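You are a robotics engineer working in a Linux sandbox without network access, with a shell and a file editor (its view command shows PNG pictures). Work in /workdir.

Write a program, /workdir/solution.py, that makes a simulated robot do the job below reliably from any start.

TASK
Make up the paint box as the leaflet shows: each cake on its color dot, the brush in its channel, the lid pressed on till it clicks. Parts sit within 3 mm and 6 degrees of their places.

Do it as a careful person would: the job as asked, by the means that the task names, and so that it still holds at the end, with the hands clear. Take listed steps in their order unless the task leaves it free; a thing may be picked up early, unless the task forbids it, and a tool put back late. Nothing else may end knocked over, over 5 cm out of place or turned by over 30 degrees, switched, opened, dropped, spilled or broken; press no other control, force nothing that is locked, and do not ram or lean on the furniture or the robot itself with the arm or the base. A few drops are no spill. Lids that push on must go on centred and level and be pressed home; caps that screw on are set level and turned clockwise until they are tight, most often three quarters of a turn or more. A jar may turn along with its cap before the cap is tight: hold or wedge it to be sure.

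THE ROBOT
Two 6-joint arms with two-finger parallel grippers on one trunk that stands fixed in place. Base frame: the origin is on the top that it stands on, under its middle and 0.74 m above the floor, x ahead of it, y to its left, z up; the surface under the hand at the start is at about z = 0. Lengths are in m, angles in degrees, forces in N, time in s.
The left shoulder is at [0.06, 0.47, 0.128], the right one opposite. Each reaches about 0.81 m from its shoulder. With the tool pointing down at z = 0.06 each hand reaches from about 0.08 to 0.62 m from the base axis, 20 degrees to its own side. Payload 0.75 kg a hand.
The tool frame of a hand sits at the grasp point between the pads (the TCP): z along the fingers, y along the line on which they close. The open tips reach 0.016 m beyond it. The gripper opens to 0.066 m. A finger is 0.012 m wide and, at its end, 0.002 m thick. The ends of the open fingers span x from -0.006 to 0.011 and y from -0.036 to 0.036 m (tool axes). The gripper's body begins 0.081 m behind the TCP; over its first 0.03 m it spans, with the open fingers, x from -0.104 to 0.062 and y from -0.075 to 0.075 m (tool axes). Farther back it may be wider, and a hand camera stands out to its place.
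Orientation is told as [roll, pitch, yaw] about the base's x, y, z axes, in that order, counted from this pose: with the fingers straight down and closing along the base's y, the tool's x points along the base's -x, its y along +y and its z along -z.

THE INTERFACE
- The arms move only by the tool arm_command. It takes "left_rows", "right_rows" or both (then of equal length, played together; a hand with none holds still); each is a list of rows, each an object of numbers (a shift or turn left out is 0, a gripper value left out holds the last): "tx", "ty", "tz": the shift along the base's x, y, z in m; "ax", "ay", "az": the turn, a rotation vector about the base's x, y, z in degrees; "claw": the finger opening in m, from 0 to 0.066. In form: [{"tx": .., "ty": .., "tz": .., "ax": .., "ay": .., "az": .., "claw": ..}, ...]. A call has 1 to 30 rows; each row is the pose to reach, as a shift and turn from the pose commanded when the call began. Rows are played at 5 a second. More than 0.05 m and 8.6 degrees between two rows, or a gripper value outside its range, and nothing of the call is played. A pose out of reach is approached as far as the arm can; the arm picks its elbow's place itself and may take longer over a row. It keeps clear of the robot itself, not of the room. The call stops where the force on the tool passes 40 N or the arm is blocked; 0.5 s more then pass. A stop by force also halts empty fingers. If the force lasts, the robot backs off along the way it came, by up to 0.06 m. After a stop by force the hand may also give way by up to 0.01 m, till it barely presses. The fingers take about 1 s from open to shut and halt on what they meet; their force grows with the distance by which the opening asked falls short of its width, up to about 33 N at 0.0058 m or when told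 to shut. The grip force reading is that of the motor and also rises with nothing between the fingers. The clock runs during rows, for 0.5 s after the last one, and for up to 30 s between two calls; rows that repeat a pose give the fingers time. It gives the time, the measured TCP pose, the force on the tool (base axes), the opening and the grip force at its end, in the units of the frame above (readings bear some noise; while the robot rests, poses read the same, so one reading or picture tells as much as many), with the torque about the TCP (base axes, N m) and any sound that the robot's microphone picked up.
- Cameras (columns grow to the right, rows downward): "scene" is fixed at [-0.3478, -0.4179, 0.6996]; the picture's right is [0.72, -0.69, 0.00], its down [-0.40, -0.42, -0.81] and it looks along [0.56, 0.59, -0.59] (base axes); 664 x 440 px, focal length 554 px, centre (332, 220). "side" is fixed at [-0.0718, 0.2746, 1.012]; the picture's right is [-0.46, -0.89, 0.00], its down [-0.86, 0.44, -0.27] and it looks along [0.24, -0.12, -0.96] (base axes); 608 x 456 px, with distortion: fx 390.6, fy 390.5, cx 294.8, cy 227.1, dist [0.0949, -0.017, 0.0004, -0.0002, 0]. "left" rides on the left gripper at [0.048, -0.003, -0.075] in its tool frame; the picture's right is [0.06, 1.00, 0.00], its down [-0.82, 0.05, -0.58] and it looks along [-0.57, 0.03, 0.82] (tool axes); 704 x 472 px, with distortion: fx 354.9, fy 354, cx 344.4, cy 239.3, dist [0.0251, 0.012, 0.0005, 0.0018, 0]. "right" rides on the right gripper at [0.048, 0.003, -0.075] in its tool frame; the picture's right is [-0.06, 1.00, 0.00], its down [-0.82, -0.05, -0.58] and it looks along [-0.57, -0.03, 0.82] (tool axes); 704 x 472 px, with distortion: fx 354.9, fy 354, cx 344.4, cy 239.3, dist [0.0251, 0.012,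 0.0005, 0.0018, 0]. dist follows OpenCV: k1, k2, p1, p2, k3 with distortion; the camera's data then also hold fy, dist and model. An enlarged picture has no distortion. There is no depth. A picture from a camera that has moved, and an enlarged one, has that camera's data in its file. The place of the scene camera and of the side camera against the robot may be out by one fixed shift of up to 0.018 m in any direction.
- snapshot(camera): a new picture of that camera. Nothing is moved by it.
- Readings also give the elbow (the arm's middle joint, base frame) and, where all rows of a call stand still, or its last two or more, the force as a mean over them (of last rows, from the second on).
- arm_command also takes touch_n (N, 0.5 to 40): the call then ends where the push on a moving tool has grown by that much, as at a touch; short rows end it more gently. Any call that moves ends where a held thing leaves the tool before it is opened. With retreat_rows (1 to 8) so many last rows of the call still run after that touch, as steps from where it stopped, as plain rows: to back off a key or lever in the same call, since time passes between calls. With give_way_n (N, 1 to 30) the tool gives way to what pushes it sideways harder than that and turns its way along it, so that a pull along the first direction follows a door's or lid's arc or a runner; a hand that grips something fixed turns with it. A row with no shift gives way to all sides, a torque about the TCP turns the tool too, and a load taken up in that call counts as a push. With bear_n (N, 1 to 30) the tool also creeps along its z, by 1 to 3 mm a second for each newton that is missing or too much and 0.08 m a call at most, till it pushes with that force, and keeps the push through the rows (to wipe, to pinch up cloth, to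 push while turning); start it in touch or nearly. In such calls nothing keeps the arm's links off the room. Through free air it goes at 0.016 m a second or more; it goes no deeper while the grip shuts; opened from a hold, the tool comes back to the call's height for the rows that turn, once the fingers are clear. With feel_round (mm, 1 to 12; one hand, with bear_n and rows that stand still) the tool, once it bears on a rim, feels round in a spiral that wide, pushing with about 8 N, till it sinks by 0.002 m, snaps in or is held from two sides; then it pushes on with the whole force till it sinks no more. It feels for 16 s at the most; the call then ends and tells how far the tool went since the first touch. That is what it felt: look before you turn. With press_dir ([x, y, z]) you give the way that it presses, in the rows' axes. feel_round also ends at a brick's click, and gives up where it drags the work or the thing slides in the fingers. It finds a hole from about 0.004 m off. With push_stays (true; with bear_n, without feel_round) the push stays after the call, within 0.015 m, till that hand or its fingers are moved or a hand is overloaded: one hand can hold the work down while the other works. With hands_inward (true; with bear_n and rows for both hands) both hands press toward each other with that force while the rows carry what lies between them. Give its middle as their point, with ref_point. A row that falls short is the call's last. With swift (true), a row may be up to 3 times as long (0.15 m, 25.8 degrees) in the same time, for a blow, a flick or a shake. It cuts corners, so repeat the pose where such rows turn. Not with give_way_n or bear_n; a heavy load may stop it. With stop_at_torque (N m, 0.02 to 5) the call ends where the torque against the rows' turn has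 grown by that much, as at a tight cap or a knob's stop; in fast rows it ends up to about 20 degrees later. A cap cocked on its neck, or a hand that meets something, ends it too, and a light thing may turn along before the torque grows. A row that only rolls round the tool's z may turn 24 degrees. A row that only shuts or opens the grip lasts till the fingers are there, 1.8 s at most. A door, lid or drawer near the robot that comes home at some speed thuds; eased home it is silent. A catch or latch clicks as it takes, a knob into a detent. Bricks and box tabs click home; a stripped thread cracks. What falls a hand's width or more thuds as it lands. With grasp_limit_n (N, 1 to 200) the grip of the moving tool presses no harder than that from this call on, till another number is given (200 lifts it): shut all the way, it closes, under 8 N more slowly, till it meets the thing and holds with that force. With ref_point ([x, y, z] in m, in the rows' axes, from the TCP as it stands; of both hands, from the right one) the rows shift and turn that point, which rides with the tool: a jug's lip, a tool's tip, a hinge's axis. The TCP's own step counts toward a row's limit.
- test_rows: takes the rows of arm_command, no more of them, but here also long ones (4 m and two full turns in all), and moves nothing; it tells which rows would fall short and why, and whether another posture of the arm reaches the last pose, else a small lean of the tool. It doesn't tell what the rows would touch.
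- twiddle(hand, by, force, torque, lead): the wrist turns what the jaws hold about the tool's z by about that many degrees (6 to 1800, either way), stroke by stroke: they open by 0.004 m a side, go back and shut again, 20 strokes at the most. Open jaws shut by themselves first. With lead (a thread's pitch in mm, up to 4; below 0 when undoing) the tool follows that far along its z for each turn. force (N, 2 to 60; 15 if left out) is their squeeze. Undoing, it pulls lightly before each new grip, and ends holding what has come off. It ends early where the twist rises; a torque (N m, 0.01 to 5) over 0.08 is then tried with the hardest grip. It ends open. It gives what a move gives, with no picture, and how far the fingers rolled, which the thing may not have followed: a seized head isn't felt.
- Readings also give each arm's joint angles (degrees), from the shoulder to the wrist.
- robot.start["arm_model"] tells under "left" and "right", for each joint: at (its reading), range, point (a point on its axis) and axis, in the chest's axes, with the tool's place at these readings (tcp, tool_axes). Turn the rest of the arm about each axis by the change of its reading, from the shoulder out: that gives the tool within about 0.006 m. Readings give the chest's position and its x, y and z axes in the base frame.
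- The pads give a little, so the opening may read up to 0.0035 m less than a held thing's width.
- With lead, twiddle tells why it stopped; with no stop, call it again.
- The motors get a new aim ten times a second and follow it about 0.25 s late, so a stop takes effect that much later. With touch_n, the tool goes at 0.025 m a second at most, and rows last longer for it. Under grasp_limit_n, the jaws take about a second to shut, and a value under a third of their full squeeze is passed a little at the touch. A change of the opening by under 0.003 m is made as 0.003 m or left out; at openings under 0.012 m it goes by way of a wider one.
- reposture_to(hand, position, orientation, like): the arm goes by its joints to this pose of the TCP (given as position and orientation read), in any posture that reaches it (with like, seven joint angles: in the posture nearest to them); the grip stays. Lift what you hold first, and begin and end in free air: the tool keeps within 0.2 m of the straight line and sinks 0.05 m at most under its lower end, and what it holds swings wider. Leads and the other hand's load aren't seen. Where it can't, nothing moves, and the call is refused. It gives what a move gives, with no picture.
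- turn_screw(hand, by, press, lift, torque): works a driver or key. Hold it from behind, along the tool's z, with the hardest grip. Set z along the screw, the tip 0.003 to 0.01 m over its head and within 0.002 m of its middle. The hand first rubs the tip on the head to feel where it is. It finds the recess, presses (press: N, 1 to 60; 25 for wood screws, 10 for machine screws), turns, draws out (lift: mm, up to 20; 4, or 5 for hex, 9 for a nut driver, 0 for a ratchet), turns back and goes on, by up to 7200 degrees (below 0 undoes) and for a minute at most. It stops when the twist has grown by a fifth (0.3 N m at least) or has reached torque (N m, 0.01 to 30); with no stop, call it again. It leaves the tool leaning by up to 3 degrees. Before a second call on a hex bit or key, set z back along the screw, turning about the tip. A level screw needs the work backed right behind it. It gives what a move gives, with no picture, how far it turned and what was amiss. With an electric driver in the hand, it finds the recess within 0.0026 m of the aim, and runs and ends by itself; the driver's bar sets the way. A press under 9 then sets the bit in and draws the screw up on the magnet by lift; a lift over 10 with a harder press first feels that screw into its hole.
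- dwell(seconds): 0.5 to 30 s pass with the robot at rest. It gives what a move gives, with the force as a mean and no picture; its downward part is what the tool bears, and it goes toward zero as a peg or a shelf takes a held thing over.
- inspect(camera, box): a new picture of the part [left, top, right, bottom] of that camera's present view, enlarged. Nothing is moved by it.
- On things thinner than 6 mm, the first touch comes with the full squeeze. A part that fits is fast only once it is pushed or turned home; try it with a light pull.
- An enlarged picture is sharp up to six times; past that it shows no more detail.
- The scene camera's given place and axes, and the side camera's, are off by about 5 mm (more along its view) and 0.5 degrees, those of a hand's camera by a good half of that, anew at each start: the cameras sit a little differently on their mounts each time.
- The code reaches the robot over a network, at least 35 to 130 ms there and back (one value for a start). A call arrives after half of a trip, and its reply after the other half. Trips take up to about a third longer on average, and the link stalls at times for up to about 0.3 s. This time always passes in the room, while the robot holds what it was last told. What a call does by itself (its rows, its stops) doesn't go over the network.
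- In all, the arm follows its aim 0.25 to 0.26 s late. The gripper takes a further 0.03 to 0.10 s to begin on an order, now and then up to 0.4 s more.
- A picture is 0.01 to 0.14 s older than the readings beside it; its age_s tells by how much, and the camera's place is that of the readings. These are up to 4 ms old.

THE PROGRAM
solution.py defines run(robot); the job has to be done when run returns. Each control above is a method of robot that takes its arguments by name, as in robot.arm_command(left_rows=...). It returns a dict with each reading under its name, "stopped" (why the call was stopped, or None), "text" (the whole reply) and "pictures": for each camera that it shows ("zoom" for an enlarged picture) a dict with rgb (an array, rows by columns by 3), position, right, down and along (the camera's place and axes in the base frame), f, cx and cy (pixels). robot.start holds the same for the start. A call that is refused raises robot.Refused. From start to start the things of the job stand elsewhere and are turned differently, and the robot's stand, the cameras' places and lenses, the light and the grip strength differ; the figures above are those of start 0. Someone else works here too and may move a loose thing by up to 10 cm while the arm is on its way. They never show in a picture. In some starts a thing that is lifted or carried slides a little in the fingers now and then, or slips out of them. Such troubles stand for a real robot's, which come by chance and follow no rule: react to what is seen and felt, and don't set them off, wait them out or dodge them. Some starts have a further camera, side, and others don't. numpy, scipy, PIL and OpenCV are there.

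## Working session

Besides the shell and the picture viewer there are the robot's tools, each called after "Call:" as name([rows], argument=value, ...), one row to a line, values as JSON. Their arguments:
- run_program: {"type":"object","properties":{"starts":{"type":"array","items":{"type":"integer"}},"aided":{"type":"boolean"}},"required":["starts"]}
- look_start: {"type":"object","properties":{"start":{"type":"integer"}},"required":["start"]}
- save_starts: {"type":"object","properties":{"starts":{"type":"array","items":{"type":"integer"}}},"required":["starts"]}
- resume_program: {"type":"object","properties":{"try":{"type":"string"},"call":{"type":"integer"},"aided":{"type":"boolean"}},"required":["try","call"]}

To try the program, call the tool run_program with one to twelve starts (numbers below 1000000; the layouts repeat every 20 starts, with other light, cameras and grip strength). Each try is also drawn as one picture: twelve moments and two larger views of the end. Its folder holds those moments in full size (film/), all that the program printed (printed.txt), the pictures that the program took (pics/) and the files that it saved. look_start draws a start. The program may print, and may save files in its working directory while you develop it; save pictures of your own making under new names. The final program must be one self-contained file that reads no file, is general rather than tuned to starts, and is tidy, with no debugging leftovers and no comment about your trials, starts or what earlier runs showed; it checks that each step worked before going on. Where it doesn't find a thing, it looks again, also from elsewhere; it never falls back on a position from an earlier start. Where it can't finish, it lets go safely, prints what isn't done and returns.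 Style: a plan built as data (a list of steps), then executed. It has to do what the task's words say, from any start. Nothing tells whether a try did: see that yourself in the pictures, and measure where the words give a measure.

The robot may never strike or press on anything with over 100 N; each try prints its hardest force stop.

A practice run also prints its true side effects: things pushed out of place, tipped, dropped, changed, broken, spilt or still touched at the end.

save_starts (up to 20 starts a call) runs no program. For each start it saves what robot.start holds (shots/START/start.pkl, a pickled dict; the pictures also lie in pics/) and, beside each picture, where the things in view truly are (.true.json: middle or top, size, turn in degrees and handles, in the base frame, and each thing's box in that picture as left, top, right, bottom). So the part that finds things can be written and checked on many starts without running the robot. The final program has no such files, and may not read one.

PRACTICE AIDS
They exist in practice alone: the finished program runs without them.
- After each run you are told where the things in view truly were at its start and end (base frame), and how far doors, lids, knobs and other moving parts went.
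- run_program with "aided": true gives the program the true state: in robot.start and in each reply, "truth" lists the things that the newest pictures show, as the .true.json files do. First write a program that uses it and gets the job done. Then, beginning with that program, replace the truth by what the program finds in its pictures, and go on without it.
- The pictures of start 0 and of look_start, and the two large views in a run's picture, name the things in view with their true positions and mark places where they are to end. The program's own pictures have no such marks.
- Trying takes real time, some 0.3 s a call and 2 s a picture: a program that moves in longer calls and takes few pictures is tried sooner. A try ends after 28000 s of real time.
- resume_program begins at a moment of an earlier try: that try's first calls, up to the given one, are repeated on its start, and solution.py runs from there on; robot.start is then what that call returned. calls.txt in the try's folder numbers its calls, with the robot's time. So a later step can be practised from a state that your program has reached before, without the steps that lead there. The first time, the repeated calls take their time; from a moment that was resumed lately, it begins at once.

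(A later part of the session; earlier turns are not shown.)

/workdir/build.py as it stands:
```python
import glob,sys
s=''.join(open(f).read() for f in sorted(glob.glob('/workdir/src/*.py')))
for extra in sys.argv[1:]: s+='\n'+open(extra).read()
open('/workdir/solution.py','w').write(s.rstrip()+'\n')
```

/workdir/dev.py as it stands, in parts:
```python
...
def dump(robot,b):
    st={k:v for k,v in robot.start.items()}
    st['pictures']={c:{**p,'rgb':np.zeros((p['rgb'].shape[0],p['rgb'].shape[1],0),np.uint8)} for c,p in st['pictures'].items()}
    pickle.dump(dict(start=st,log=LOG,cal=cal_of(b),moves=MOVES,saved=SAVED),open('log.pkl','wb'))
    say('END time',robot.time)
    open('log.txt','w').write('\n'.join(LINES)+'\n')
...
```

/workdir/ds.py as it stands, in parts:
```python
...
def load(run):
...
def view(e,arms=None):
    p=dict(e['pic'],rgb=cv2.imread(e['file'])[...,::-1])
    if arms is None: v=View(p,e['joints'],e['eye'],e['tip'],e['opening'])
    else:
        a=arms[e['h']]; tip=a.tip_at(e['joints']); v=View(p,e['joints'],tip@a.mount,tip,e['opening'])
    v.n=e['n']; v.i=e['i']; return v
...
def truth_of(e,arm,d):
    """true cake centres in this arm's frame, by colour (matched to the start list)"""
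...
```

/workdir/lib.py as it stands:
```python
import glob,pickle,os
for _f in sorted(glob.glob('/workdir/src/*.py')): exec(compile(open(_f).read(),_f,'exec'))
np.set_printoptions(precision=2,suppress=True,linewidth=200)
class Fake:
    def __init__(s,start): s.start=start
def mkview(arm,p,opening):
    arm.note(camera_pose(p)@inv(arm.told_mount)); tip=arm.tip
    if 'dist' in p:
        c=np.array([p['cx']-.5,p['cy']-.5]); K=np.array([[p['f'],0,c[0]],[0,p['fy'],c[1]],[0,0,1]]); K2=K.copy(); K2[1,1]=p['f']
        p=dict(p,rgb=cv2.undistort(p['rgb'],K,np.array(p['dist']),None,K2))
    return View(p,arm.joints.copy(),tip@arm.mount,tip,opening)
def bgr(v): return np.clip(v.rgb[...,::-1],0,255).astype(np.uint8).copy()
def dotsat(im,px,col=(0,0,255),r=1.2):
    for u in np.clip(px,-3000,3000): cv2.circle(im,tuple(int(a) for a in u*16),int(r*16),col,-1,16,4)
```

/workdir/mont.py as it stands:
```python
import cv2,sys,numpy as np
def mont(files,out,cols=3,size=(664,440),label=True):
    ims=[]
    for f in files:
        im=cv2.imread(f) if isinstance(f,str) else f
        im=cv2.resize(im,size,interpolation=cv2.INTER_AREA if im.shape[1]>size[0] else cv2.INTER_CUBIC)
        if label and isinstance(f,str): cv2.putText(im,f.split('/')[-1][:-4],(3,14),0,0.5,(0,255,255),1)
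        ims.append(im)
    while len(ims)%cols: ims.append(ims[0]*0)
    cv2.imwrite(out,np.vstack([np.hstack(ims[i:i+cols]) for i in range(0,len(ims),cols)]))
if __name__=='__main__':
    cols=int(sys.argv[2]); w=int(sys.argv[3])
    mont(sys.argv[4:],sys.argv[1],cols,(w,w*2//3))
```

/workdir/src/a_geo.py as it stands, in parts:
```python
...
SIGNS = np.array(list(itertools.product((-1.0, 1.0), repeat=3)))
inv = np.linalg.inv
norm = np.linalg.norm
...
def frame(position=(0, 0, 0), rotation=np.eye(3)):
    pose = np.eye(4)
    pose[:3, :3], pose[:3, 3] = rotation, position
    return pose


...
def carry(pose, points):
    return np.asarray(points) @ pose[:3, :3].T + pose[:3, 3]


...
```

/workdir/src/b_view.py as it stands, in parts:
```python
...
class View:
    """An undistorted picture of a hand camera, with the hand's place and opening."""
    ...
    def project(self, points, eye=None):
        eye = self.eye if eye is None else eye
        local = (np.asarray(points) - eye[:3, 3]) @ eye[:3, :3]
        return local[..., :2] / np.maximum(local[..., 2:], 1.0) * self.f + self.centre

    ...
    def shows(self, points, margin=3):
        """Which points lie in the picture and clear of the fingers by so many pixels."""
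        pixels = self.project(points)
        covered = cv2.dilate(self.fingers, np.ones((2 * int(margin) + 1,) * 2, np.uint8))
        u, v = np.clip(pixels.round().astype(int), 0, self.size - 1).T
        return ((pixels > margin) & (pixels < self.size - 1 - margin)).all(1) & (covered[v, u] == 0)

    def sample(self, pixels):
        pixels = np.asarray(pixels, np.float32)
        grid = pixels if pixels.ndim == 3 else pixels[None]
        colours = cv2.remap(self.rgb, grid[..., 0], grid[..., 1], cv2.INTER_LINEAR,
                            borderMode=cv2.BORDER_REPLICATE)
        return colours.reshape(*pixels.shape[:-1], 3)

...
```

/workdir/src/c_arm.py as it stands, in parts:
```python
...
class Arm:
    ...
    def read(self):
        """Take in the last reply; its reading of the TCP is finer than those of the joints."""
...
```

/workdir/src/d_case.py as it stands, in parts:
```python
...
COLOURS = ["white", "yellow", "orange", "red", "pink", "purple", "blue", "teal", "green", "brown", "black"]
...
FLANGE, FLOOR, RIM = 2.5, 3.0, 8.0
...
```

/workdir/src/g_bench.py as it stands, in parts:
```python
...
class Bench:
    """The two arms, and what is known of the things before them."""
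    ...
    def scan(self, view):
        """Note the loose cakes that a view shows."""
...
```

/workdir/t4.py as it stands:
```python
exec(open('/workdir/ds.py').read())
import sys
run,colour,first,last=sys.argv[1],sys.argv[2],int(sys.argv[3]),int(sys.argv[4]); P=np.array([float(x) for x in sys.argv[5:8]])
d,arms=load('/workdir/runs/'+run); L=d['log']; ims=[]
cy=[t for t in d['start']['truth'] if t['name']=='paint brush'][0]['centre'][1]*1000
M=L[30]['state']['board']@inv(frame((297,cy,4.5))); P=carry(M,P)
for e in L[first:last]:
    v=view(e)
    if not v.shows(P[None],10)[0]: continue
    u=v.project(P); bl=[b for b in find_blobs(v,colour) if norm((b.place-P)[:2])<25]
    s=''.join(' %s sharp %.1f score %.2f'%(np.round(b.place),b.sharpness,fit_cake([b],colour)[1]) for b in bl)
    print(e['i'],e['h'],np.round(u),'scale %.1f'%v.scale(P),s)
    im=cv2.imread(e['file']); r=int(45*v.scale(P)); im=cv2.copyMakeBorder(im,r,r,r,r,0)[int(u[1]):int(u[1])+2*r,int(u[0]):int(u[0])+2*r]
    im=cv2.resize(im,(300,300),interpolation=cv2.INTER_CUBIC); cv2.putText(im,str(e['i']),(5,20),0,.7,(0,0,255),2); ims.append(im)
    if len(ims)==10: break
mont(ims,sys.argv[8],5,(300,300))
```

```bash
cd /workdir && ls *.py && cat t3.py && head -50 runs/027_start60/log.txt && grep -n "LID\|press\|click\|TROUBLE" runs/027_start66/log.txt runs/027_start69/log.txt | cut -c1-220
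```

```text
an.py
base.py
build.py
cal.py
dev.py
ds.py
ed.py
kin.py
kin2.py
lib.py
mkresume.py
mkseen.py
mont.py
plot.py
solution.py
summ.py
t.py
t2.py
t3.py
t4.py
x1.py
x2.py
x3.py
x4.py
x5.py
x6.py
x7.py
x8.py
x9.py
exec(open('/workdir/ds.py').read())
import sys
from multiprocessing import Pool
def one(run):
    d,arms=load(run); L=d['log']; out=[]
    for l in open(run+'/log.txt'):
        w=l.split('|')[1].split() if '|' in l else []
        if len(w)>2 and (w[1]=='case' or w[1:3]==['find','case']):
            i=int(w[0]); e=L[i]; v=view(e); st=e['state']
            nums=[float(x) for x in re.findall(r'-?\d+\.\d+',l.split('case')[1])]
            brush=st['parts'].get('brush')
            others=([(brush,BRUSH_HALF+1)] if brush is not None else [])+[(p,CAKE_HALF+1) for p in st['cakes'].values()]
            if st['held'] and st['held'][0]!='lid': others.append((v.tip@st['held'][1],CAKE_HALF if st['held'][0] in COLOURS else BRUSH_HALF))
            case,share=fit_case(v,st['case'],st['filled'],others)
            g=gap(case,st['case']); out.append((run[-2:],i,*(g-nums[:6])[[0,1,5]],share,nums[6],*g[:2]))
    return out
if __name__=='__main__':
    with Pool(8) as p: R=sum(p.map(one,sys.argv[1:]),[])
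    A=np.array([r[2:] for r in R]); print(len(A),'std',A[:,:3].std(0),'mean',A[:,:3].mean(0),'share',np.percentile(A[:,3],(0,2,10,50)),np.percentile(A[:,4],(0,2,10,50)))
    for r in R:
        if max(abs(r[2]),abs(r[3]))>0.6 or r[5]<0.65: print(r[0],r[1],np.round(r[2:],2))
   0| -1 STEP calibrate the left arm
  17|  7 left calibrated 0.98 0.35
  17|  7 STEP look over the left half
  33| 11 STEP calibrate the right arm
  51| 19 right calibrated 0.98 0.39
  51| 19 STEP look over the right half
  67| 23 STEP find the brush
  73| 24   find brush [202.06 67.09 20.96 0.01 0.00 -0.21] 1.00
  73| 24 STEP find the lid
  77| 25   find lid [362.53 67.50 26.68 -0.09 -1.27 -0.35] 0.96
  77| 25 STEP put the white cake on its dot
 106| 30 white left [100.11 313.80 15.88]
 222| 54 TROUBLE put the white cake on its dot the white cake wasn't found
 228| 55   find case [0.26 -0.04 -0.11 0.00 0.00 -0.05] 1.00
 299| 69 white left [93.42 329.41 6.69]
 300| 69    [test_rows] left hand would fall short: row 6 (row 6: the arm would meet the robot's body; short by 0.006 m and 0.0 degree
 301| 69    [test_rows] left hand would fall short: row 5, 6 (row 5: the arm would meet the robot's body; short by 0.019 m and 2.0 deg
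 386| 87 TROUBLE put the white cake on its dot the white cake wasn't found
 392| 88   find case [0.36 0.03 0.03 0.00 0.00 0.04] 1.00
 455|101 white left [94.06 329.79 6.65]
 456|101    [test_rows] left hand would fall short: row 6 (row 6: the arm would meet the robot's body; short by 0.006 m and 0.0 degree
 457|101    [test_rows] left hand would fall short: row 5, 6 (row 5: the arm would meet the robot's body; short by 0.019 m and 2.0 deg
 542|119 TROUBLE put the white cake on its dot the white cake wasn't found
 548|120   find case [-0.05 -0.12 -0.04 0.00 0.00 -0.04] 1.00
 611|133 white left [93.26 330.68 6.20]
 612|133    [test_rows] left hand would fall short: row 6 (row 6: the arm would meet the robot's body; short by 0.007 m and 0.0 degree
 613|133    [test_rows] left hand would fall short: row 5, 6 (row 5: the arm would meet the robot's body; short by 0.019 m and 2.0 deg
 698|151 TROUBLE put the white cake on its dot the white cake wasn't found
 704|152   find case [-0.20 -0.15 0.26 0.00 0.00 0.00] 1.00
 704|152 STEP put the yellow cake on its dot
 706|152 yellow right [268.05 -170.04 15.23]
 710|153   see yellow [268.17 -168.95 15.98] tilt 0.28 score 0.89
 714|154   see yellow [268.22 -168.86 16.08] tilt 0.44 score 1.00
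 718|154   grasp off [-0.04 0.13 -0.25 0.93 -0.88 -0.17] lean 0.16 reach 365.99
 719|154   held 30.00
 721|155   grip [-0.23 -0.03 -0.19] [-0.27 -0.03 0.05 -0.01 -0.05 0.01] 0.98
 722|155   set down [225.33 -12.62 15.50] lean 1.20 tilt 0.00
 726|156   grip [-0.20 -0.02 -0.22] [0.02 0.00 -0.03 -0.00 -0.07 0.00] 1.00
 729|156   down [-0.79 0.31 0.48]
 733|156 yellow left [224.53 -12.31 16.00]
 737|157   see yellow [225.69 -12.53 15.04] tilt 0.09 score 0.95
 741|158   see yellow [225.73 -12.51 15.18] tilt 0.11 score 0.94
 746|158   grasp off [0.50 -0.89 0.89 -1.06 -0.62 -0.10] lean 0.02 reach 510.27
 747|158   held 30.00
 749|159   grip [-0.77 -0.06 -1.40] [-0.28 -0.06 0.00 0.04 -0.04 -0.07] 1.00
 753|160   grip [-0.62 -0.06 -0.06] [0.15 -0.00 1.34 0.00 0.00 -0.01] 0.99
 753|160   case [-0.39 -0.01 -0.35 0.00 0.00 0.04] 0.89
 753|160   hover [-1.00 1.00] [2.56 2.54 15.56]
 755|160   near [2.08 2.53 3.76]
 756|160   dipped [2.58 3.15 -2.47] [1.70 -1.00 0.10]
runs/027_start66/log.txt:336: 742|134 STEP press the lid on till it clicks
runs/027_start66/log.txt:346: 770|138 TROUBLE press the lid on till it clicks the right hand was stopped: stopped in row 9 (right hand): the held thing left the tool; the commanded pose is now the measured one
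runs/027_start66/log.txt:364: 816|145 LID [0.56 0.16 2.36 0.03 -0.28 -0.06] 0.82
runs/027_start66/log.txt:366: 822|145   press 0 [0.94 1.83 -1.81 0.22 0.23 0.30]
runs/027_start66/log.txt:368: 827|146 LID [0.45 -0.16 2.28 -0.02 -0.39 -0.00] 0.84
runs/027_start69/log.txt:28: 100| 27 TROUBLE put the white cake on its dot the left hand was stopped: stopped in row 5 (left hand): the held thing left the tool; the commanded pose is now the measured one
runs/027_start69/log.txt:99: 269| 54 TROUBLE put the orange cake on its dot the orange cake wasn't at its place any more
runs/027_start69/log.txt:397: 872|148 STEP press the lid on till it clicks
runs/027_start69/log.txt:405: 890|151 TROUBLE press the lid on till it clicks the right hand was stopped: stopped in row 6 (right hand): the held thing left the tool; the commanded pose is now the measured one
runs/027_start69/log.txt:422: 936|158 LID [0.16 3.04 3.19 -1.05 -0.90 0.05] 0.84
runs/027_start69/log.txt:423: 936|158 TROUBLE press the lid on till it clicks the lid doesn't lie level on the case
runs/027_start69/log.txt:440: 975|165 LID [0.28 -0.73 2.21 -0.02 -0.88 0.07] 0.82
runs/027_start69/log.txt:441: 981|165   press 0 [0.35 0.92 -1.39 0.06 -0.18 -0.05]
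runs/027_start69/log.txt:442: 982|165   pressed 10 [-0.44 -1.15 -1.08 -0.56 0.09 -0.13] [0.60 1.20 13.10]
runs/027_start69/log.txt:444: 983|165   pressed 18 [-0.91 -1.66 0.08 -0.97 0.27 -0.32] [-3.00 -4.50 19.10]
runs/027_start69/log.txt:446: 988|166 LID [0.20 -0.39 1.09 -0.04 -0.93 -0.10] 0.87
```

```bash
cd /workdir && sed -n 336,380p runs/027_start66/log.txt | cut -c1-260; ls runs/027_start66; grep -h "^.*LID\|pressed\|heard" runs/027_*/log.txt | cut -c1-200 | head -90
```

```text
 742|134 STEP press the lid on till it clicks
 746|135   find case [-0.42 0.10 -0.12 0.00 0.00 0.03] 0.96
 750|136   find lid [353.05 -9.88 26.07 -0.26 -0.72 -5.58] 0.99
 754|137   refit lid [0.52 0.92 0.72 0.35 0.28 0.04] 0.98
 754|137   refit lid [-0.38 -0.98 -1.02 -0.23 -0.33 0.01] 0.91
 759|137   grasp off [-0.09 0.90 3.46 0.48 -0.46 0.03] lean 0.77 reach 545.50
 765|137   grasp off [1.21 -0.07 -3.06 0.08 -0.54 0.30] lean 0.77 reach 545.50
 766|137   held 57.40
 768|138   grip lid [1.36 -0.13 -0.51 0.14 0.27 -0.29] 0.98 57.40
 770|138    [arm_command] stopped in row 9 (right hand): the held thing left the tool; the commanded pose is now the measured one
 770|138 TROUBLE press the lid on till it clicks the right hand was stopped: stopped in row 9 (right hand): the held thing left the tool; the commanded pose is now the measured one
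 776|139   find case [0.29 -0.14 0.11 0.00 0.00 0.01] 0.90
 780|140   find case [0.43 -0.11 -0.04 0.00 0.00 -0.02] 0.92
 784|141   find lid [275.63 -32.43 32.00 0.11 11.80 -1.61] 1.00
 788|142   refit lid [0.04 0.36 0.95 -0.09 0.08 -0.09] 0.89
 788|142   refit lid [-0.14 -0.17 -0.57 -0.13 0.04 0.02] 0.95
 795|142   grasp off [0.35 -0.46 -1.42 0.11 -0.36 -0.01] lean 11.92 reach 486.96
 796|142   held 57.40
 798|143   grip lid [0.79 -0.08 -0.44 -0.02 0.17 0.08] 1.00 57.40
 802|144   grip lid [-0.01 0.00 5.52 -0.03 -0.00 -0.05] 0.96 57.40
 802|144   case [-0.53 0.17 -0.01 0.00 0.00 -0.15] 0.84
 802|144   hover [2.70 2.63 9.18] [2.16 -4.33 0.12]
 806|144   near [2.69 1.73 4.47] [2.06 -4.24 0.08]
 807|144   dipped [1.74 3.08 -3.90] [1.21 -4.43 -0.12] [0.10 -1.60 0.10]
 808|144   slid [-0.22 0.78] [-2.30 -3.40 0.80]
 809|144   slid [-0.65 0.50] [-1.10 -0.90 1.70]
 810|144   slid [-0.78 -0.15] [-1.20 -1.90 0.80]
 816|145   find case [0.77 -0.09 0.14 0.00 0.00 -0.01] 0.98
 816|145 LID [0.56 0.16 2.36 0.03 -0.28 -0.06] 0.82
 822|145    [arm_command] heard: snap
 822|145   press 0 [0.94 1.83 -1.81 0.22 0.23 0.30]
 827|146   find case [-0.37 -0.32 0.06 0.00 0.00 -0.01] 0.90
 827|146 LID [0.45 -0.16 2.28 -0.02 -0.39 -0.00] 0.84
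 827|146 STEP take the hands clear
 829|146 END time 991.60
calls.txt
film
film.png
log.pkl
log.txt
pics
printed.txt
solution.py
 782|143 LID [0.30 -0.01 2.09 -0.16 -0.96 0.03] 0.85
 788|143   pressed 10 [-0.18 -2.62 -1.14 -1.01 0.46 0.17] [-1.70 -1.50 8.90]
 789|143    [arm_command] heard: snap
 789|143   pressed 18 [-0.66 -3.32 -0.11 -1.42 0.65 0.19] [-1.00 -2.10 19.50]
 794|144 LID [0.14 0.12 0.91 -0.22 -0.97 -0.03] 0.85
 796|144 LID [0.61 -0.21 2.32 0.02 -0.39 0.05] 0.88
 802|144   pressed 10 [-0.78 -3.09 -0.98 -0.90 0.36 -0.24] [0.50 -0.50 11.40]
 803|144    [arm_command] heard: snap
 803|144   pressed 18 [-0.88 -3.50 -0.05 -1.20 0.54 -0.46] [-1.20 -3.90 19.70]
 808|145 LID [0.37 -0.06 1.08 0.04 -0.42 -0.03] 0.88
 749|136 LID [0.43 0.00 2.14 0.04 -0.11 0.02] 0.83
 755|136   pressed 10 [0.24 -0.74 -1.99 -0.54 0.33 -0.15] [-0.50 -0.80 9.50]
 756|136    [arm_command] heard: snap
 756|136   pressed 18 [-0.45 -2.19 -1.07 -1.33 0.62 -0.37] [-1.70 -5.90 17.70]
 761|137 LID [0.47 -0.17 0.94 0.00 -0.07 -0.12] 0.85
 951|176 LID [0.23 0.28 2.37 -0.07 -0.53 -0.21] 0.85
 958|176   pressed 10 [-0.53 3.56 -1.39 1.54 0.12 0.33] [0.40 0.50 10.10]
 959|176    [arm_command] heard: snap
 959|176   pressed 18 [-0.60 4.04 -0.79 1.84 0.22 0.41] [-3.20 3.80 19.50]
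 964|177 LID [0.15 0.01 1.15 -0.03 -0.71 -0.11] 0.85
 958|163 LID [0.53 -0.40 2.37 0.04 -0.65 -0.10] 0.86
 964|163   pressed 10 [-0.40 -1.57 -1.63 -0.60 0.39 -0.21] [-0.10 1.50 9.60]
 965|163    [arm_command] heard: snap
 965|163   pressed 18 [-0.83 -2.09 -0.39 -1.00 0.49 -0.30] [-2.30 -4.40 18.90]
 970|164 LID [0.15 -0.29 1.24 0.05 -0.96 -0.13] 0.89
 816|145 LID [0.56 0.16 2.36 0.03 -0.28 -0.06] 0.82
 822|145    [arm_command] heard: snap
 827|146 LID [0.45 -0.16 2.28 -0.02 -0.39 -0.00] 0.84
 782|144 LID [0.24 -0.13 2.25 -0.14 -0.58 -0.01] 0.85
 789|144    [arm_command] heard: snap
 789|144   pressed 10 [-1.60 5.10 -0.86 1.81 0.72 0.01] [-0.60 1.90 9.50]
 794|145 LID [0.17 0.02 1.09 -0.12 -0.59 0.00] 0.84
1494|284 LID [0.51 -0.20 2.48 0.20 -0.32 -0.03] 0.83
1500|284    [arm_command] heard: snap
1500|284   pressed 10 [0.71 -3.30 -0.68 -1.04 0.58 0.08] [0.50 0.40 9.00]
1505|285 LID [0.35 0.03 1.21 0.25 -0.29 -0.00] 0.84
 936|158 LID [0.16 3.04 3.19 -1.05 -0.90 0.05] 0.84
 975|165 LID [0.28 -0.73 2.21 -0.02 -0.88 0.07] 0.82
 982|165   pressed 10 [-0.44 -1.15 -1.08 -0.56 0.09 -0.13] [0.60 1.20 13.10]
 983|165    [arm_command] heard: snap
 983|165   pressed 18 [-0.91 -1.66 0.08 -0.97 0.27 -0.32] [-3.00 -4.50 19.10]
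 988|166 LID [0.20 -0.39 1.09 -0.04 -0.93 -0.10] 0.87
 833|147 LID [0.04 -0.15 2.44 -0.10 -1.44 -0.13] 0.82
 839|147   pressed 10 [-1.25 -1.45 -1.77 -0.95 0.57 0.52] [0.50 -1.40 10.20]
 840|147    [arm_command] heard: snap
 840|147   pressed 18 [-1.38 -2.29 -0.56 -1.34 0.79 0.50] [-0.30 -3.90 18.90]
 845|148 LID [0.13 -0.09 1.15 -0.11 -1.36 -0.08] 0.85
 932|145 LID [0.33 0.27 2.24 0.01 -0.84 -0.10] 0.86
 938|145    [arm_command] heard: snap
 938|145   pressed 10 [-0.77 1.95 -0.23 0.73 0.49 0.25] [-1.50 0.40 9.00]
 943|146 LID [0.22 -0.15 1.00 0.04 -0.87 -0.07] 0.86
```

```bash
cd /workdir && tail -22 runs/027_start66/calls.txt | cut -c1-400; cat runs/027_start66/printed.txt | tail -20; python3 - <<'E'
import pickle,numpy as np,glob
np.set_printoptions(precision=2,suppress=True,linewidth=200)
d=pickle.load(open('runs/027_start66/log.pkl','rb'))
for m in d['moves']:
    if 815<=m['n']<=829: print(m['n'],m['h'],m['tip0'][:3,3],m['tip1'][:3,3],m['want'][:3,3],m['force'],m['k'])
for r in sorted(glob.glob('runs/027_*')):
    d=pickle.load(open(r+'/log.pkl','rb'))
    print(r,[[ (t['centre'],) for t in (e['truth'] or []) if 'lid' in t['name']] for e in d['log'][-2:]])
print([t for t in d['log'][-1]['truth'] if 'lid' in t['name']])
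E
```

```text
808 961.0 s arm_command
809 962.5 s arm_command
810 963.9 s arm_command
811 965.3 s arm_command
812 967.1 s arm_command
813 967.2 s test_rows
814 967.5 s test_rows
815 971.9 s arm_command
816 972.0 s inspect
817 972.2 s test_rows
818 976.2 s arm_command
819 977.5 s arm_command
820 978.9 s arm_command
821 980.3 s arm_command
822 981.8 s arm_command
823 983.2 s arm_command
824 983.3 s test_rows
825 983.4 s test_rows
826 987.7 s arm_command
827 987.8 s inspect
828 988.0 s test_rows
829 991.6 s arm_command
Trying to press the lid on till it clicks: the right hand was stopped: stopped in row 9 (right hand): the held thing left the tool; the commanded pose is now the measured one
Done: the cakes and the brush are in, and the lid has clicked shut.
815 right [255.69 -33.43  63.43] [243.91 -32.93 140.59] [243.04 -32.66 139.12] [-1.8, -3.7, -2.8] {'hold': 2, 'claw': 66.0}
818 right [243.91 -32.93 140.59] [259.35 -34.02  60.81] [258.98 -32.75  58.76] [0.3, 1.2, 0.5] {'hold': 1, 'claw': 36}
819 right [259.35 -34.02  60.81] [257.42 -32.33  42.06] [258.98 -32.75  42.76] [2.7, 4.3, 0.8] {'hold': 1}
820 right [257.42 -32.33  42.06] [258.4  -32.12  37.13] [258.96 -32.78  34.85] [0.3, -1.6, 0.0] {'touching': np.False_}
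821 right [258.4  -32.12  37.13] [259.75 -33.33  34.19] [258.98 -32.76  33.37] [1.3, 0.0, 0.0] {'touching': np.False_}
822 right [259.75 -33.33  34.19] [258.04 -34.57  30.57] [258.98 -32.75  31.96] [-0.5, 0.0, 1.7] {'touching': np.True_}
823 right [258.04 -34.57  30.57] [258.65 -34.7   70.05] [258.04 -34.57  75.57] [-0.5, -0.8, -0.6] {'hold': 1}
826 right [258.65 -34.7   70.05] [245.25 -27.86 140.38] [243.81 -32.75 139.26] [1.4, 4.0, 0.9] {'hold': 2, 'claw': 66.0}
829 right [245.25 -27.86 140.38] [ 226.58 -370.61  198.01] [ 230. -370.  200.] [2.1, 0.1, 2.9] {'hold': 1, 'claw': 66.0}
runs/027_start60 [[([0.363, 0.07, 0.018],)], [([0.363, 0.07, 0.018],)]]
runs/027_start61 [[([0.27, -0.032, 0.022],)], [([0.27, -0.03, 0.021],)]]
runs/027_start62 [[([0.271, -0.039, 0.022],)], [([0.271, -0.037, 0.021],)]]
runs/027_start63 [[([0.271, -0.038, 0.022],)], [([0.272, -0.037, 0.021],)]]
runs/027_start64 [[([0.271, 0.075, 0.022],)], [([0.272, 0.074, 0.021],)]]
runs/027_start65 [[([0.27, -0.034, 0.022],)], [([0.271, -0.032, 0.021],)]]
runs/027_start66 [[([0.27, -0.034, 0.022],)], [([0.27, -0.034, 0.022],)]]
runs/027_start67 [[([0.27, 0.028, 0.022],)], [([0.27, 0.028, 0.021],)]]
runs/027_start68 [[([0.269, -0.039, 0.022],)], [([0.269, -0.038, 0.021],)]]
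runs/027_start69 [[([0.271, -0.03, 0.022],)], [([0.271, -0.028, 0.021],)]]
runs/027_start71 [[([0.27, -0.033, 0.022],)], [([0.271, -0.031, 0.021],)]]
runs/027_start74 [[([0.27, 0.025, 0.022],)], [([0.27, 0.024, 0.021],)]]
[{'name': 'paint case lid', 'centre': [0.27, 0.024, 0.021], 'size': [0.273, 0.058, 0.017], 'yaw': -89.0, 'tilt': 0, 'foot_top_z': [0.012, 0.029]}]
```

```bash
cd /workdir && cat mkresume.py; cat x7.py; grep -h "heard" runs/02[127]_*/log.txt | sed 's/.*heard/heard/' | sort | uniq -c; grep -n SAVED runs/027_start66/log.txt
```

```text
import sys,pickle,base64,subprocess
run,call,first=sys.argv[1],int(sys.argv[2]),int(sys.argv[3]); extra=sys.argv[4] if len(sys.argv)>4 else ''
d=pickle.load(open('runs/'+run+'/log.pkl','rb')); print(list(d['saved']))
blob=base64.b64encode(d['saved'][call]).decode()
open('x9.py','w').write(f'''
BLOB={blob!r}
_attempt=attempt
def attempt(bench,step,troubles):
    say('STEP',step.what)
    return _attempt(bench,step,troubles)
def run(robot):
    robot=Spy(robot); b=restore(robot,BLOB); watch(b)
    for n,a in b.arms.items():
        if not hasattr(a,'lowest'):
            a.lowest=np.maximum(a.limits[:,0],(-180,-180,25,-180,8,-180)); a.highest=np.r_[SWING+6,a.limits[1:,1]]
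        old=a.joints.copy(); a.read()
        if np.abs(old-a.joints).max()>0.05: a.aim=a.joints.copy()
    b.open_views={{}}
    for n,a in b.arms.items():
        b.open_views[n]=a.look(); b.open_views[n].opening=WIDE; b.open_views[n].fingers=b.open_views[n].finger_mask()
    troubles=(Trouble,robot.Refused,np.linalg.LinAlgError,cv2.error)
    try:
{''.join('        '+l+chr(10) for l in extra.split(';;') if l)}
        for step in PLAN[{first}:]:
            if not attempt(b,step,troubles) and step.needed: print('NOT DONE',step.what); break
        else: print('DONE')
    except Exception: say(traceback.format_exc()); print(traceback.format_exc()[-600:])
    finally: dump(robot,b)
''')
subprocess.run(['python3','build.py','dev.py','x9.py'])
_run=run; _init=Bench.__init__; BEN=[None]
def init(self,robot): _init(self,robot); BEN[0]=self; watch(self)
Bench.__init__=init
_attempt=attempt
def attempt(bench,step,troubles):
    if step.action in (check_cakes,place_brush,close_lid): save(bench)
    say('STEP',step.what)
    return _attempt(bench,step,troubles)
def run(robot):
    robot=Spy(robot)
    try: _run(robot)
    except Exception: say(traceback.format_exc()); print(traceback.format_exc()[-600:])
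    finally: dump(robot,BEN[0])
     26 heard: snap
273: 692|124 SAVED
287: 696|125 SAVED
303: 730|131 SAVED
317: 734|132 SAVED
321: 738|133 SAVED
335: 742|134 SAVED
```

```bash
cd /workdir && cat > t5.py <<'E'
exec(open('/workdir/ds.py').read())
import sys
for run in sorted(glob.glob('runs/02[127]_*')):
    d,arms=load(run); L=d['log']; out=''
    case=L[24]['state']['case']
    for h in ('left','right'):
        cols=[];wood=[]
        for e in [e for e in L[:22] if e['h']==h][:8]:
            v=view(e,arms)
            P=carry(case,[(x,s*y,RIM) for x in(-21,-17,-13) for y in range(100,130,5) for s in(-1,1)])
            P=P[v.shows(P,6)]
            if len(P): cols.append(v.sample(v.project(P)))
            P=carry(case,[(x,y,0) for x in(-40,40) for y in range(-130,130,10)])
            P=P[v.shows(P,6)]
            if len(P): wood.append(v.sample(v.project(P)))
        c=np.median(np.vstack(cols),0); w=np.median(np.vstack(wood),0)
        out+='  %s %s r/g %.3f b/g %.3f wood %s'%(h[0],c.round(),c[0]/c[1],c[2]/c[1],w.round())
    print(run[5:],out)
E
python3 t5.py
```

```text
021_start40   l [150. 152. 152.] r/g 0.989 b/g 1.000 wood [253. 235. 191.]  r [92. 92. 92.] r/g 1.002 b/g 0.993 wood [191. 176. 140.]
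021_start41   l [138. 137. 133.] r/g 1.010 b/g 0.974 wood [230. 205. 158.]  r [133. 139. 137.] r/g 0.960 b/g 0.985 wood [191. 173. 130.]
021_start42   l [113. 105.  97.] r/g 1.076 b/g 0.922 wood [214. 180. 124.]  r [127. 127. 116.] r/g 1.002 b/g 0.911 wood [188. 159. 109.]
021_start43   l [141. 138. 129.] r/g 1.021 b/g 0.935 wood [215. 196. 149.]  r [155. 148. 131.] r/g 1.050 b/g 0.883 wood [221. 188. 133.]
021_start44   l [115. 115. 117.] r/g 0.997 b/g 1.015 wood [218. 198. 152.]  r [99. 92. 87.] r/g 1.076 b/g 0.953 wood [210. 176. 127.]
021_start45   l [154. 151. 143.] r/g 1.020 b/g 0.945 wood [227. 210. 163.]  r [149. 141. 129.] r/g 1.061 b/g 0.913 wood [201. 176. 127.]
021_start46   l [117. 122. 126.] r/g 0.962 b/g 1.036 wood [218. 197. 156.]  r [120. 122. 123.] r/g 0.988 b/g 1.012 wood [186. 163. 125.]
021_start47   l [140. 137. 129.] r/g 1.025 b/g 0.945 wood [226. 204. 152.]  r [126. 124. 112.] r/g 1.010 b/g 0.901 wood [185. 163. 113.]
021_start48   l [121. 115. 113.] r/g 1.045 b/g 0.979 wood [211. 182. 136.]  r [102.  99. 103.] r/g 1.036 b/g 1.043 wood [173. 148. 104.]
021_start49   l [122. 124. 131.] r/g 0.979 b/g 1.056 wood [238. 216. 173.]  r [151. 144. 140.] r/g 1.050 b/g 0.975 wood [204. 171. 124.]
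022_start50   l [127. 123. 117.] r/g 1.038 b/g 0.958 wood [214. 189. 144.]  r [142. 142. 138.] r/g 1.000 b/g 0.973 wood [214. 190. 140.]
022_start51   l [109. 123. 129.] r/g 0.889 b/g 1.052 wood [207. 203. 165.]  r [135. 135. 130.] r/g 1.003 b/g 0.968 wood [189. 167. 125.]
022_start52   l [114. 105.  97.] r/g 1.089 b/g 0.925 wood [194. 168. 124.]  r [139. 131. 121.] r/g 1.058 b/g 0.922 wood [210. 180. 128.]
022_start53   l [129. 122. 118.] r/g 1.052 b/g 0.966 wood [228. 201. 155.]  r [127. 122. 119.] r/g 1.043 b/g 0.972 wood [178. 156. 118.]
022_start54   l [142. 130. 116.] r/g 1.093 b/g 0.890 wood [227. 197. 140.]  r [127. 118. 109.] r/g 1.072 b/g 0.920 wood [207. 172. 120.]
022_start55   l [ 99.  99. 100.] r/g 1.004 b/g 1.010 wood [196. 173. 131.]  r [127. 128. 130.] r/g 0.991 b/g 1.014 wood [176. 151. 113.]
022_start56   l [141. 138. 132.] r/g 1.022 b/g 0.958 wood [238. 215. 163.]  r [156. 155. 138.] r/g 1.011 b/g 0.894 wood [238. 208. 153.]
022_start57   l [124. 123. 119.] r/g 1.010 b/g 0.971 wood [198. 176. 135.]  r [123. 126. 122.] r/g 0.983 b/g 0.968 wood [198. 172. 127.]
022_start58   l [119. 113. 108.] r/g 1.053 b/g 0.958 wood [211. 182. 134.]  r [89. 87. 81.] r/g 1.021 b/g 0.932 wood [203. 182. 132.]
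022_start59   l [114. 108. 106.] r/g 1.047 b/g 0.976 wood [218. 186. 138.]  r [117. 113. 111.] r/g 1.037 b/g 0.984 wood [177. 148. 106.]
027_start60   l [115. 104.  93.] r/g 1.101 b/g 0.892 wood [215. 175. 120.]  r [85. 83. 77.] r/g 1.022 b/g 0.926 wood [186. 161. 114.]
027_start61   l [134. 136. 139.] r/g 0.988 b/g 1.020 wood [225. 204. 165.]  r [118. 121. 124.] r/g 0.976 b/g 1.027 wood [187. 166. 127.]
027_start62   l [140. 136. 124.] r/g 1.028 b/g 0.908 wood [251. 224. 159.]  r [153. 135. 114.] r/g 1.136 b/g 0.848 wood [213. 172. 113.]
027_start63   l [148. 135. 124.] r/g 1.093 b/g 0.919 wood [221. 190. 144.]  r [169. 155. 138.] r/g 1.095 b/g 0.895 wood [238. 197. 140.]
027_start64   l [117. 118. 114.] r/g 0.998 b/g 0.967 wood [216. 193. 144.]  r [98. 95. 90.] r/g 1.026 b/g 0.949 wood [195. 174. 128.]
027_start65   l [107. 105. 100.] r/g 1.017 b/g 0.955 wood [194. 171. 127.]  r [121. 118. 110.] r/g 1.026 b/g 0.936 wood [189. 161. 115.]
027_start66   l [123. 121. 117.] r/g 1.020 b/g 0.971 wood [219. 198. 151.]  r [137. 123. 109.] r/g 1.114 b/g 0.893 wood [202. 162. 110.]
027_start67   l [127. 125. 123.] r/g 1.017 b/g 0.990 wood [208. 185. 141.]  r [125. 119. 110.] r/g 1.057 b/g 0.924 wood [188. 154. 107.]
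027_start68   l [142. 140. 141.] r/g 1.012 b/g 1.005 wood [219. 200. 163.]  r [171. 159. 158.] r/g 1.079 b/g 0.997 wood [241. 206. 157.]
027_start69   l [109. 106. 102.] r/g 1.029 b/g 0.957 wood [221. 191. 140.]  r [119. 110. 103.] r/g 1.078 b/g 0.936 wood [169. 137.  96.]
027_start71   l [121. 118. 117.] r/g 1.028 b/g 0.994 wood [224. 199. 151.]  r [121. 120. 113.] r/g 1.009 b/g 0.945 wood [178. 151. 107.]
027_start74   l [142. 135. 123.] r/g 1.053 b/g 0.912 wood [238. 206. 152.]  r [132. 127. 116.] r/g 1.045 b/g 0.915 wood [200. 171. 125.]
```

```bash
cd /workdir && cat > t6.py <<'E'
exec(open('/workdir/ds.py').read())
import sys
from multiprocessing import Pool
def gains_of(d,arms):
    L=d['log']; case=L[24]['state']['case']; G={}
    for h in ('left','right'):
        cols=[]
        for e in [e for e in L[:22] if e['h']==h][:8]:
            v=view(e,arms)
            P=carry(case,[(x,s*y,RIM) for x in(-21,-17,-13) for y in range(100,130,5) for s in(-1,1)])
            P=P[v.shows(P,6)]
            if len(P): cols.append(v.sample(v.project(P)))
        c=np.median(np.vstack(cols),0); G[h]=c.max()/c
    return G
def one(run):
    d,arms=load(run); L=d['log']; G=gains_of(d,arms); out=[]
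    pickle.dump(G,open(run+'/gains.pkl','wb'))
    for e in L[8:110]:
        if e['state']['board'] is None: continue
        v=None
        for c,(P,t) in truth_of(e,arms[e['h']],d).items():
            if v is None: v=view(e)
            if t['tilt']>5 or e['opening']<60: continue
            top=P+Z*6.5
            pts=top+np.array([(x,y,0) for x in(-3,0,3) for y in(-3,0,3)])
            if not v.shows(pts,12).all(): continue
            col=np.median(v.sample(v.project(pts)),0)
            out.append((c,run[-2:],e['i'],col,np.minimum(col*G[e['h']],255)))
    return out
if __name__=='__main__':
    with Pool(2) as p: R=sum(p.map(one,sorted(glob.glob('runs/02[127]_*'))),[])
    pickle.dump(R,open('tints.pkl','wb'))
    for c in COLOURS:
        for k in (3,4):
            A=np.array([r[k] for r in R if r[0]==c],np.float32)
            h=cv2.cvtColor(A[None]/255,cv2.COLOR_RGB2HSV)[0]
            if c=='red': h[:,0]=(h[:,0]+180)%360-180
            q=(0.5,3,50,97,99.5)
            print(c.ljust(7),len(A),'H',np.percentile(h[:,0],q).round(),'S',np.percentile(h[:,1],q),'V',np.percentile(h[:,2],q))
E
time python3 t6.py
```

```text
white   160 H [ 11.  22.  45. 318. 334.] S [0.   0.   0.04 0.34 0.47] V [0.05 0.4  0.89 1.   1.  ]
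white   160 H [ 20.  30. 180. 249. 318.] S [0.   0.   0.02 0.38 0.41] V [0.05 0.41 0.92 1.   1.  ]
yellow  198 H [35. 37. 51. 60. 60.] S [0.12 0.31 0.76 0.9  0.93] V [0.33 0.56 0.94 1.   1.  ]
yellow  198 H [32. 38. 53. 60. 61.] S [0.09 0.22 0.74 0.89 0.92] V [0.33 0.56 0.94 1.   1.  ]
orange  155 H [ 12.  17.  26.  44. 168.] S [0.01 0.06 0.83 0.92 0.95] V [0.28 0.48 0.89 1.   1.  ]
orange  155 H [  9.  18.  27. 203. 243.] S [0.02 0.04 0.81 0.91 0.94] V [0.28 0.49 0.89 1.   1.  ]
red     169 H [ 0.  1.  4. 39. 44.] S [0.14 0.23 0.82 0.93 0.95] V [0.23 0.41 0.85 1.   1.  ]
red     169 H [-31.   1.   3.  40.  81.] S [0.02 0.14 0.8  0.92 0.95] V [0.23 0.41 0.85 1.   1.  ]
pink    142 H [  8.  26. 337. 351. 357.] S [0.03 0.08 0.29 0.49 0.6 ] V [0.54 0.65 0.96 1.   1.  ]
pink    142 H [  5.  19. 322. 346. 355.] S [0.01 0.04 0.27 0.48 0.6 ] V [0.54 0.66 0.97 1.   1.  ]
purple  222 H [ 18.  31. 272. 303. 324.] S [0.01 0.17 0.68 0.75 0.8 ] V [0.14 0.32 0.6  0.87 0.99]
purple  222 H [  9.  22. 268. 297. 335.] S [0.02 0.12 0.7  0.77 0.82] V [0.16 0.33 0.66 0.9  1.  ]
blue    123 H [ 25.  37. 226. 300. 354.] S [0.06 0.11 0.76 0.89 0.93] V [0.38 0.46 0.73 0.93 1.  ]
blue    123 H [ 19.  39. 226. 290. 320.] S [0.   0.05 0.76 0.9  0.93] V [0.42 0.5  0.75 1.   1.  ]
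teal    202 H [ 31.  36. 178. 184. 185.] S [0.07 0.15 0.73 0.82 0.9 ] V [0.04 0.25 0.68 0.87 0.95]
teal    202 H [ 31.  36. 182. 186. 204.] S [0.05 0.14 0.75 0.83 0.9 ] V [0.04 0.27 0.73 0.93 0.97]
green   177 H [ 35.  39. 116. 122. 124.] S [0.15 0.23 0.68 0.78 0.82] V [0.28 0.35 0.69 0.99 1.  ]
green   177 H [ 35.  41. 118. 123. 131.] S [0.04 0.16 0.66 0.79 0.83] V [0.28 0.36 0.72 0.99 1.  ]
brown   256 H [ 10.  18.  20. 138. 264.] S [0.01 0.05 0.69 0.8  0.92] V [0.11 0.23 0.44 0.84 0.93]
brown   256 H [ 10.  17.  20. 182. 274.] S [0.01 0.03 0.67 0.77 0.9 ] V [0.11 0.23 0.44 0.85 0.95]
black   175 H [  8.  14.  30. 255. 352.] S [0.01 0.02 0.18 0.47 0.8 ] V [0.03 0.09 0.15 0.84 0.92]
black   175 H [  0.   7.  31. 350. 359.] S [0.01 0.01 0.11 0.38 0.77] V [0.03 0.09 0.15 0.84 0.92]
real	1m10.005s
user	1m38.433s
sys	0m36.901s
```

```bash
cd /workdir && cat > t7.py <<'E'
exec(open('/workdir/ds.py').read())
import sys
from multiprocessing import Pool
MODE=sys.argv[1]
def one(run):
    d,arms=load(run); L=d['log']; G=pickle.load(open(run+'/gains.pkl','rb')); out=[]
    steps=[l for l in open(run+'/log.txt') if 'STEP' in l]
    idx=[int(l.split('|')[1].split()[0]) for l in steps[:7]]
    pics=list(range(idx[1]+1,idx[2]+1))+list(range(idx[3]+1,idx[4]+1))
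    st=L[idx[4]+1]['state']
    b=Bench.__new__(Bench); b.case,b.board,b.parts,b.filled,b.misread=st['case'],st['board'],{},{},[]
    T0=[t for t in d['start']['truth'] if t['name']=='paint cake']
    cy=[t for t in d['start']['truth'] if t['name']=='paint brush'][0]['centre'][1]*1000
    M=b.board@inv(frame((297,cy,4.5)))
    true={c:carry(M,np.array(t['centre'])*1000) for c,t in zip(COLOURS,T0)}
    for i in pics:
        e=L[i]; rgb=cv2.imread(e['file'])[...,::-1]
        if 'wb' in MODE:
            g=G[e['h']]*((1.035,1,0.955) if 'ref' in MODE else 1); rgb=np.minimum(rgb*g/g.min(),255)
        v=View(dict(e['pic'],rgb=rgb),e['joints'],e['eye'],e['tip'],e['opening'])
        b.cakes,b.sightings={},{}
        b.scan(v)
        for c in COLOURS:
            vis=v.shows(true[c]+SIGNS*(17,17,6),3).all()
            if c in b.cakes: out.append((run[-2:],i,c,vis,norm((b.cakes[c][:3,3]-true[c])[:2])<16,b.sightings[c].merit,b.cakes[c][:3,3]))
            else: out.append((run[-2:],i,c,vis,None,0,None))
    return out
if __name__=='__main__':
    cv2.setNumThreads(1)
    with Pool(2) as p: R=sum(p.map(one,sorted(glob.glob('runs/02[127]_*')),1),[])
    pickle.dump(R,open('det_%s.pkl'%MODE,'wb'))
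    for c in COLOURS:
        A=[r for r in R if r[2]==c]; vis=[r for r in A if r[3]]
        best={}
        for r in A: best[r[0]]=max(best.get(r[0],r),r,key=lambda r:r[5])
        print(c.ljust(7),'recall %d/%d'%(sum(bool(r[4]) for r in vis),len(vis)),'false',sum(r[4] is not None and not r[4] for r in A),
              '| runs: none',[k for k,r in best.items() if r[4] is None],'wrong',[k for k,r in best.items() if r[4] is not None and not r[4]])
E
export OMP_NUM_THREADS=1 OPENBLAS_NUM_THREADS=1; time python3 t7.py base
```

```text
white   recall 61/66 false 9 | runs: none ['60'] wrong ['40']
yellow  recall 82/90 false 5 | runs: none [] wrong []
orange  recall 90/91 false 1 | runs: none [] wrong []
red     recall 76/84 false 16 | runs: none [] wrong []
pink    recall 82/95 false 8 | runs: none [] wrong []
purple  recall 79/85 false 6 | runs: none [] wrong []
blue    recall 76/82 false 9 | runs: none [] wrong ['43', '63']
teal    recall 86/91 false 5 | runs: none [] wrong ['40']
green   recall 75/86 false 13 | runs: none [] wrong []
brown   recall 83/83 false 0 | runs: none [] wrong []
black   recall 81/86 false 2 | runs: none [] wrong ['40']
real	1m24.973s
user	2m45.375s
sys	0m2.114s
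```

```bash
cd /workdir && export OMP_NUM_THREADS=1 OPENBLAS_NUM_THREADS=1; cp -r src old/src_027; python3 t7.py wbref; python3 t7.py wb
```

```text
white   recall 61/66 false 13 | runs: none ['60'] wrong ['40']
yellow  recall 82/90 false 6 | runs: none [] wrong []
orange  recall 90/91 false 0 | runs: none [] wrong []
red     recall 77/84 false 14 | runs: none [] wrong []
pink    recall 79/95 false 4 | runs: none ['62'] wrong ['63']
purple  recall 80/85 false 5 | runs: none [] wrong []
blue    recall 77/82 false 8 | runs: none [] wrong ['48', '63']
teal    recall 88/91 false 3 | runs: none [] wrong []
green   recall 76/86 false 12 | runs: none [] wrong ['52']
brown   recall 83/83 false 0 | runs: none [] wrong []
black   recall 81/86 false 2 | runs: none [] wrong ['40']
white   recall 61/66 false 14 | runs: none ['60'] wrong ['40', '62']
yellow  recall 84/90 false 4 | runs: none [] wrong []
orange  recall 88/91 false 1 | runs: none [] wrong []
red     recall 76/84 false 20 | runs: none [] wrong []
pink    recall 74/95 false 3 | runs: none ['62'] wrong ['63']
purple  recall 80/85 false 5 | runs: none [] wrong []
blue    recall 76/82 false 9 | runs: none [] wrong ['43', '63']
teal    recall 88/91 false 3 | runs: none [] wrong ['40']
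green   recall 77/86 false 11 | runs: none [] wrong []
brown   recall 83/83 false 0 | runs: none [] wrong []
black   recall 81/86 false 3 | runs: none [] wrong ['40']
```

```bash
cd /workdir && python3 - <<'E'
import pickle
d=pickle.load(open('runs/027_start60/log.pkl','rb'))
print([t for t in d['start']['truth'] if t['name']=='paint cake'][0])
for i in (8,30,60,100,150): print(i,[t['centre'] for t in d['log'][i]['truth'] if t['name']=='paint cake'])
E
```

```text
{'name': 'paint cake', 'centre': [0.091, 0.337, 0.007], 'size': [0.02, 0.031, 0.013], 'yaw': -145.0, 'tilt': 0, 'foot_top_z': [0.0, 0.013]}
8 [[0.091, 0.337, 0.007], [0.27, -0.166, 0.016], [0.278, 0.285, 0.016], [0.405, -0.244, 0.011], [0.401, -0.189, 0.016], [0.2, 0.255, 0.016], [0.281, -0.243, 0.011], [0.362, 0.26, 0.016], [0.242, -0.116, 0.016], [0.384, 0.383, 0.007], [0.397, 0.306, 0.016]]
30 [[0.091, 0.337, 0.007], [0.27, -0.166, 0.016], [0.278, 0.285, 0.016], [0.405, -0.244, 0.011], [0.401, -0.189, 0.016], [0.2, 0.255, 0.016], [0.281, -0.243, 0.011], [0.362, 0.26, 0.016], [0.242, -0.116, 0.016], [0.384, 0.383, 0.007], [0.397, 0.306, 0.016]]
60 [[0.091, 0.337, 0.007], [0.27, -0.166, 0.016], [0.278, 0.285, 0.016], [0.405, -0.244, 0.011], [0.401, -0.189, 0.016], [0.2, 0.255, 0.016], [0.281, -0.243, 0.011], [0.362, 0.26, 0.016], [0.242, -0.116, 0.016], [0.384, 0.383, 0.007], [0.397, 0.306, 0.016]]
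100 [[0.091, 0.337, 0.007], [0.27, -0.166, 0.016], [0.278, 0.285, 0.016], [0.405, -0.244, 0.011], [0.401, -0.189, 0.016], [0.2, 0.255, 0.016], [0.281, -0.243, 0.011], [0.362, 0.26, 0.016], [0.242, -0.116, 0.016], [0.384, 0.383, 0.007], [0.397, 0.306, 0.016]]
150 [[0.091, 0.337, 0.007], [0.27, -0.166, 0.016], [0.278, 0.285, 0.016], [0.405, -0.244, 0.011], [0.401, -0.189, 0.016], [0.2, 0.255, 0.016], [0.281, -0.243, 0.011], [0.362, 0.26, 0.016], [0.242, -0.116, 0.016], [0.384, 0.383, 0.007], [0.397, 0.306, 0.016]]
```

```bash
cd /workdir && python3 t4.py 027_start60 white 8 75 91 337 7 /tmp/a.png
```

```text
17 right [489. 332.] scale 0.7 
27 left [399.  73.] scale 1.3 
30 right [272. 363.] scale 0.7  [ 95. 325.  13.] sharp 26.1 score 0.63
31 left [470. 192.] scale 5.4 
32 left [309. 163.] scale 1.1 
33 left [386. 170.] scale 1.1 
34 left [370. 233.] scale 0.9 
38 right [254. 428.] scale 0.7  [ 96. 325.  13.] sharp 26.1 score 0.76
53 right [273. 372.] scale 0.7  [ 95. 326.  13.] sharp 24.2 score 0.69
69 right [273. 369.] scale 0.7  [ 95. 327.  13.] sharp 24.6 score 0.70
```

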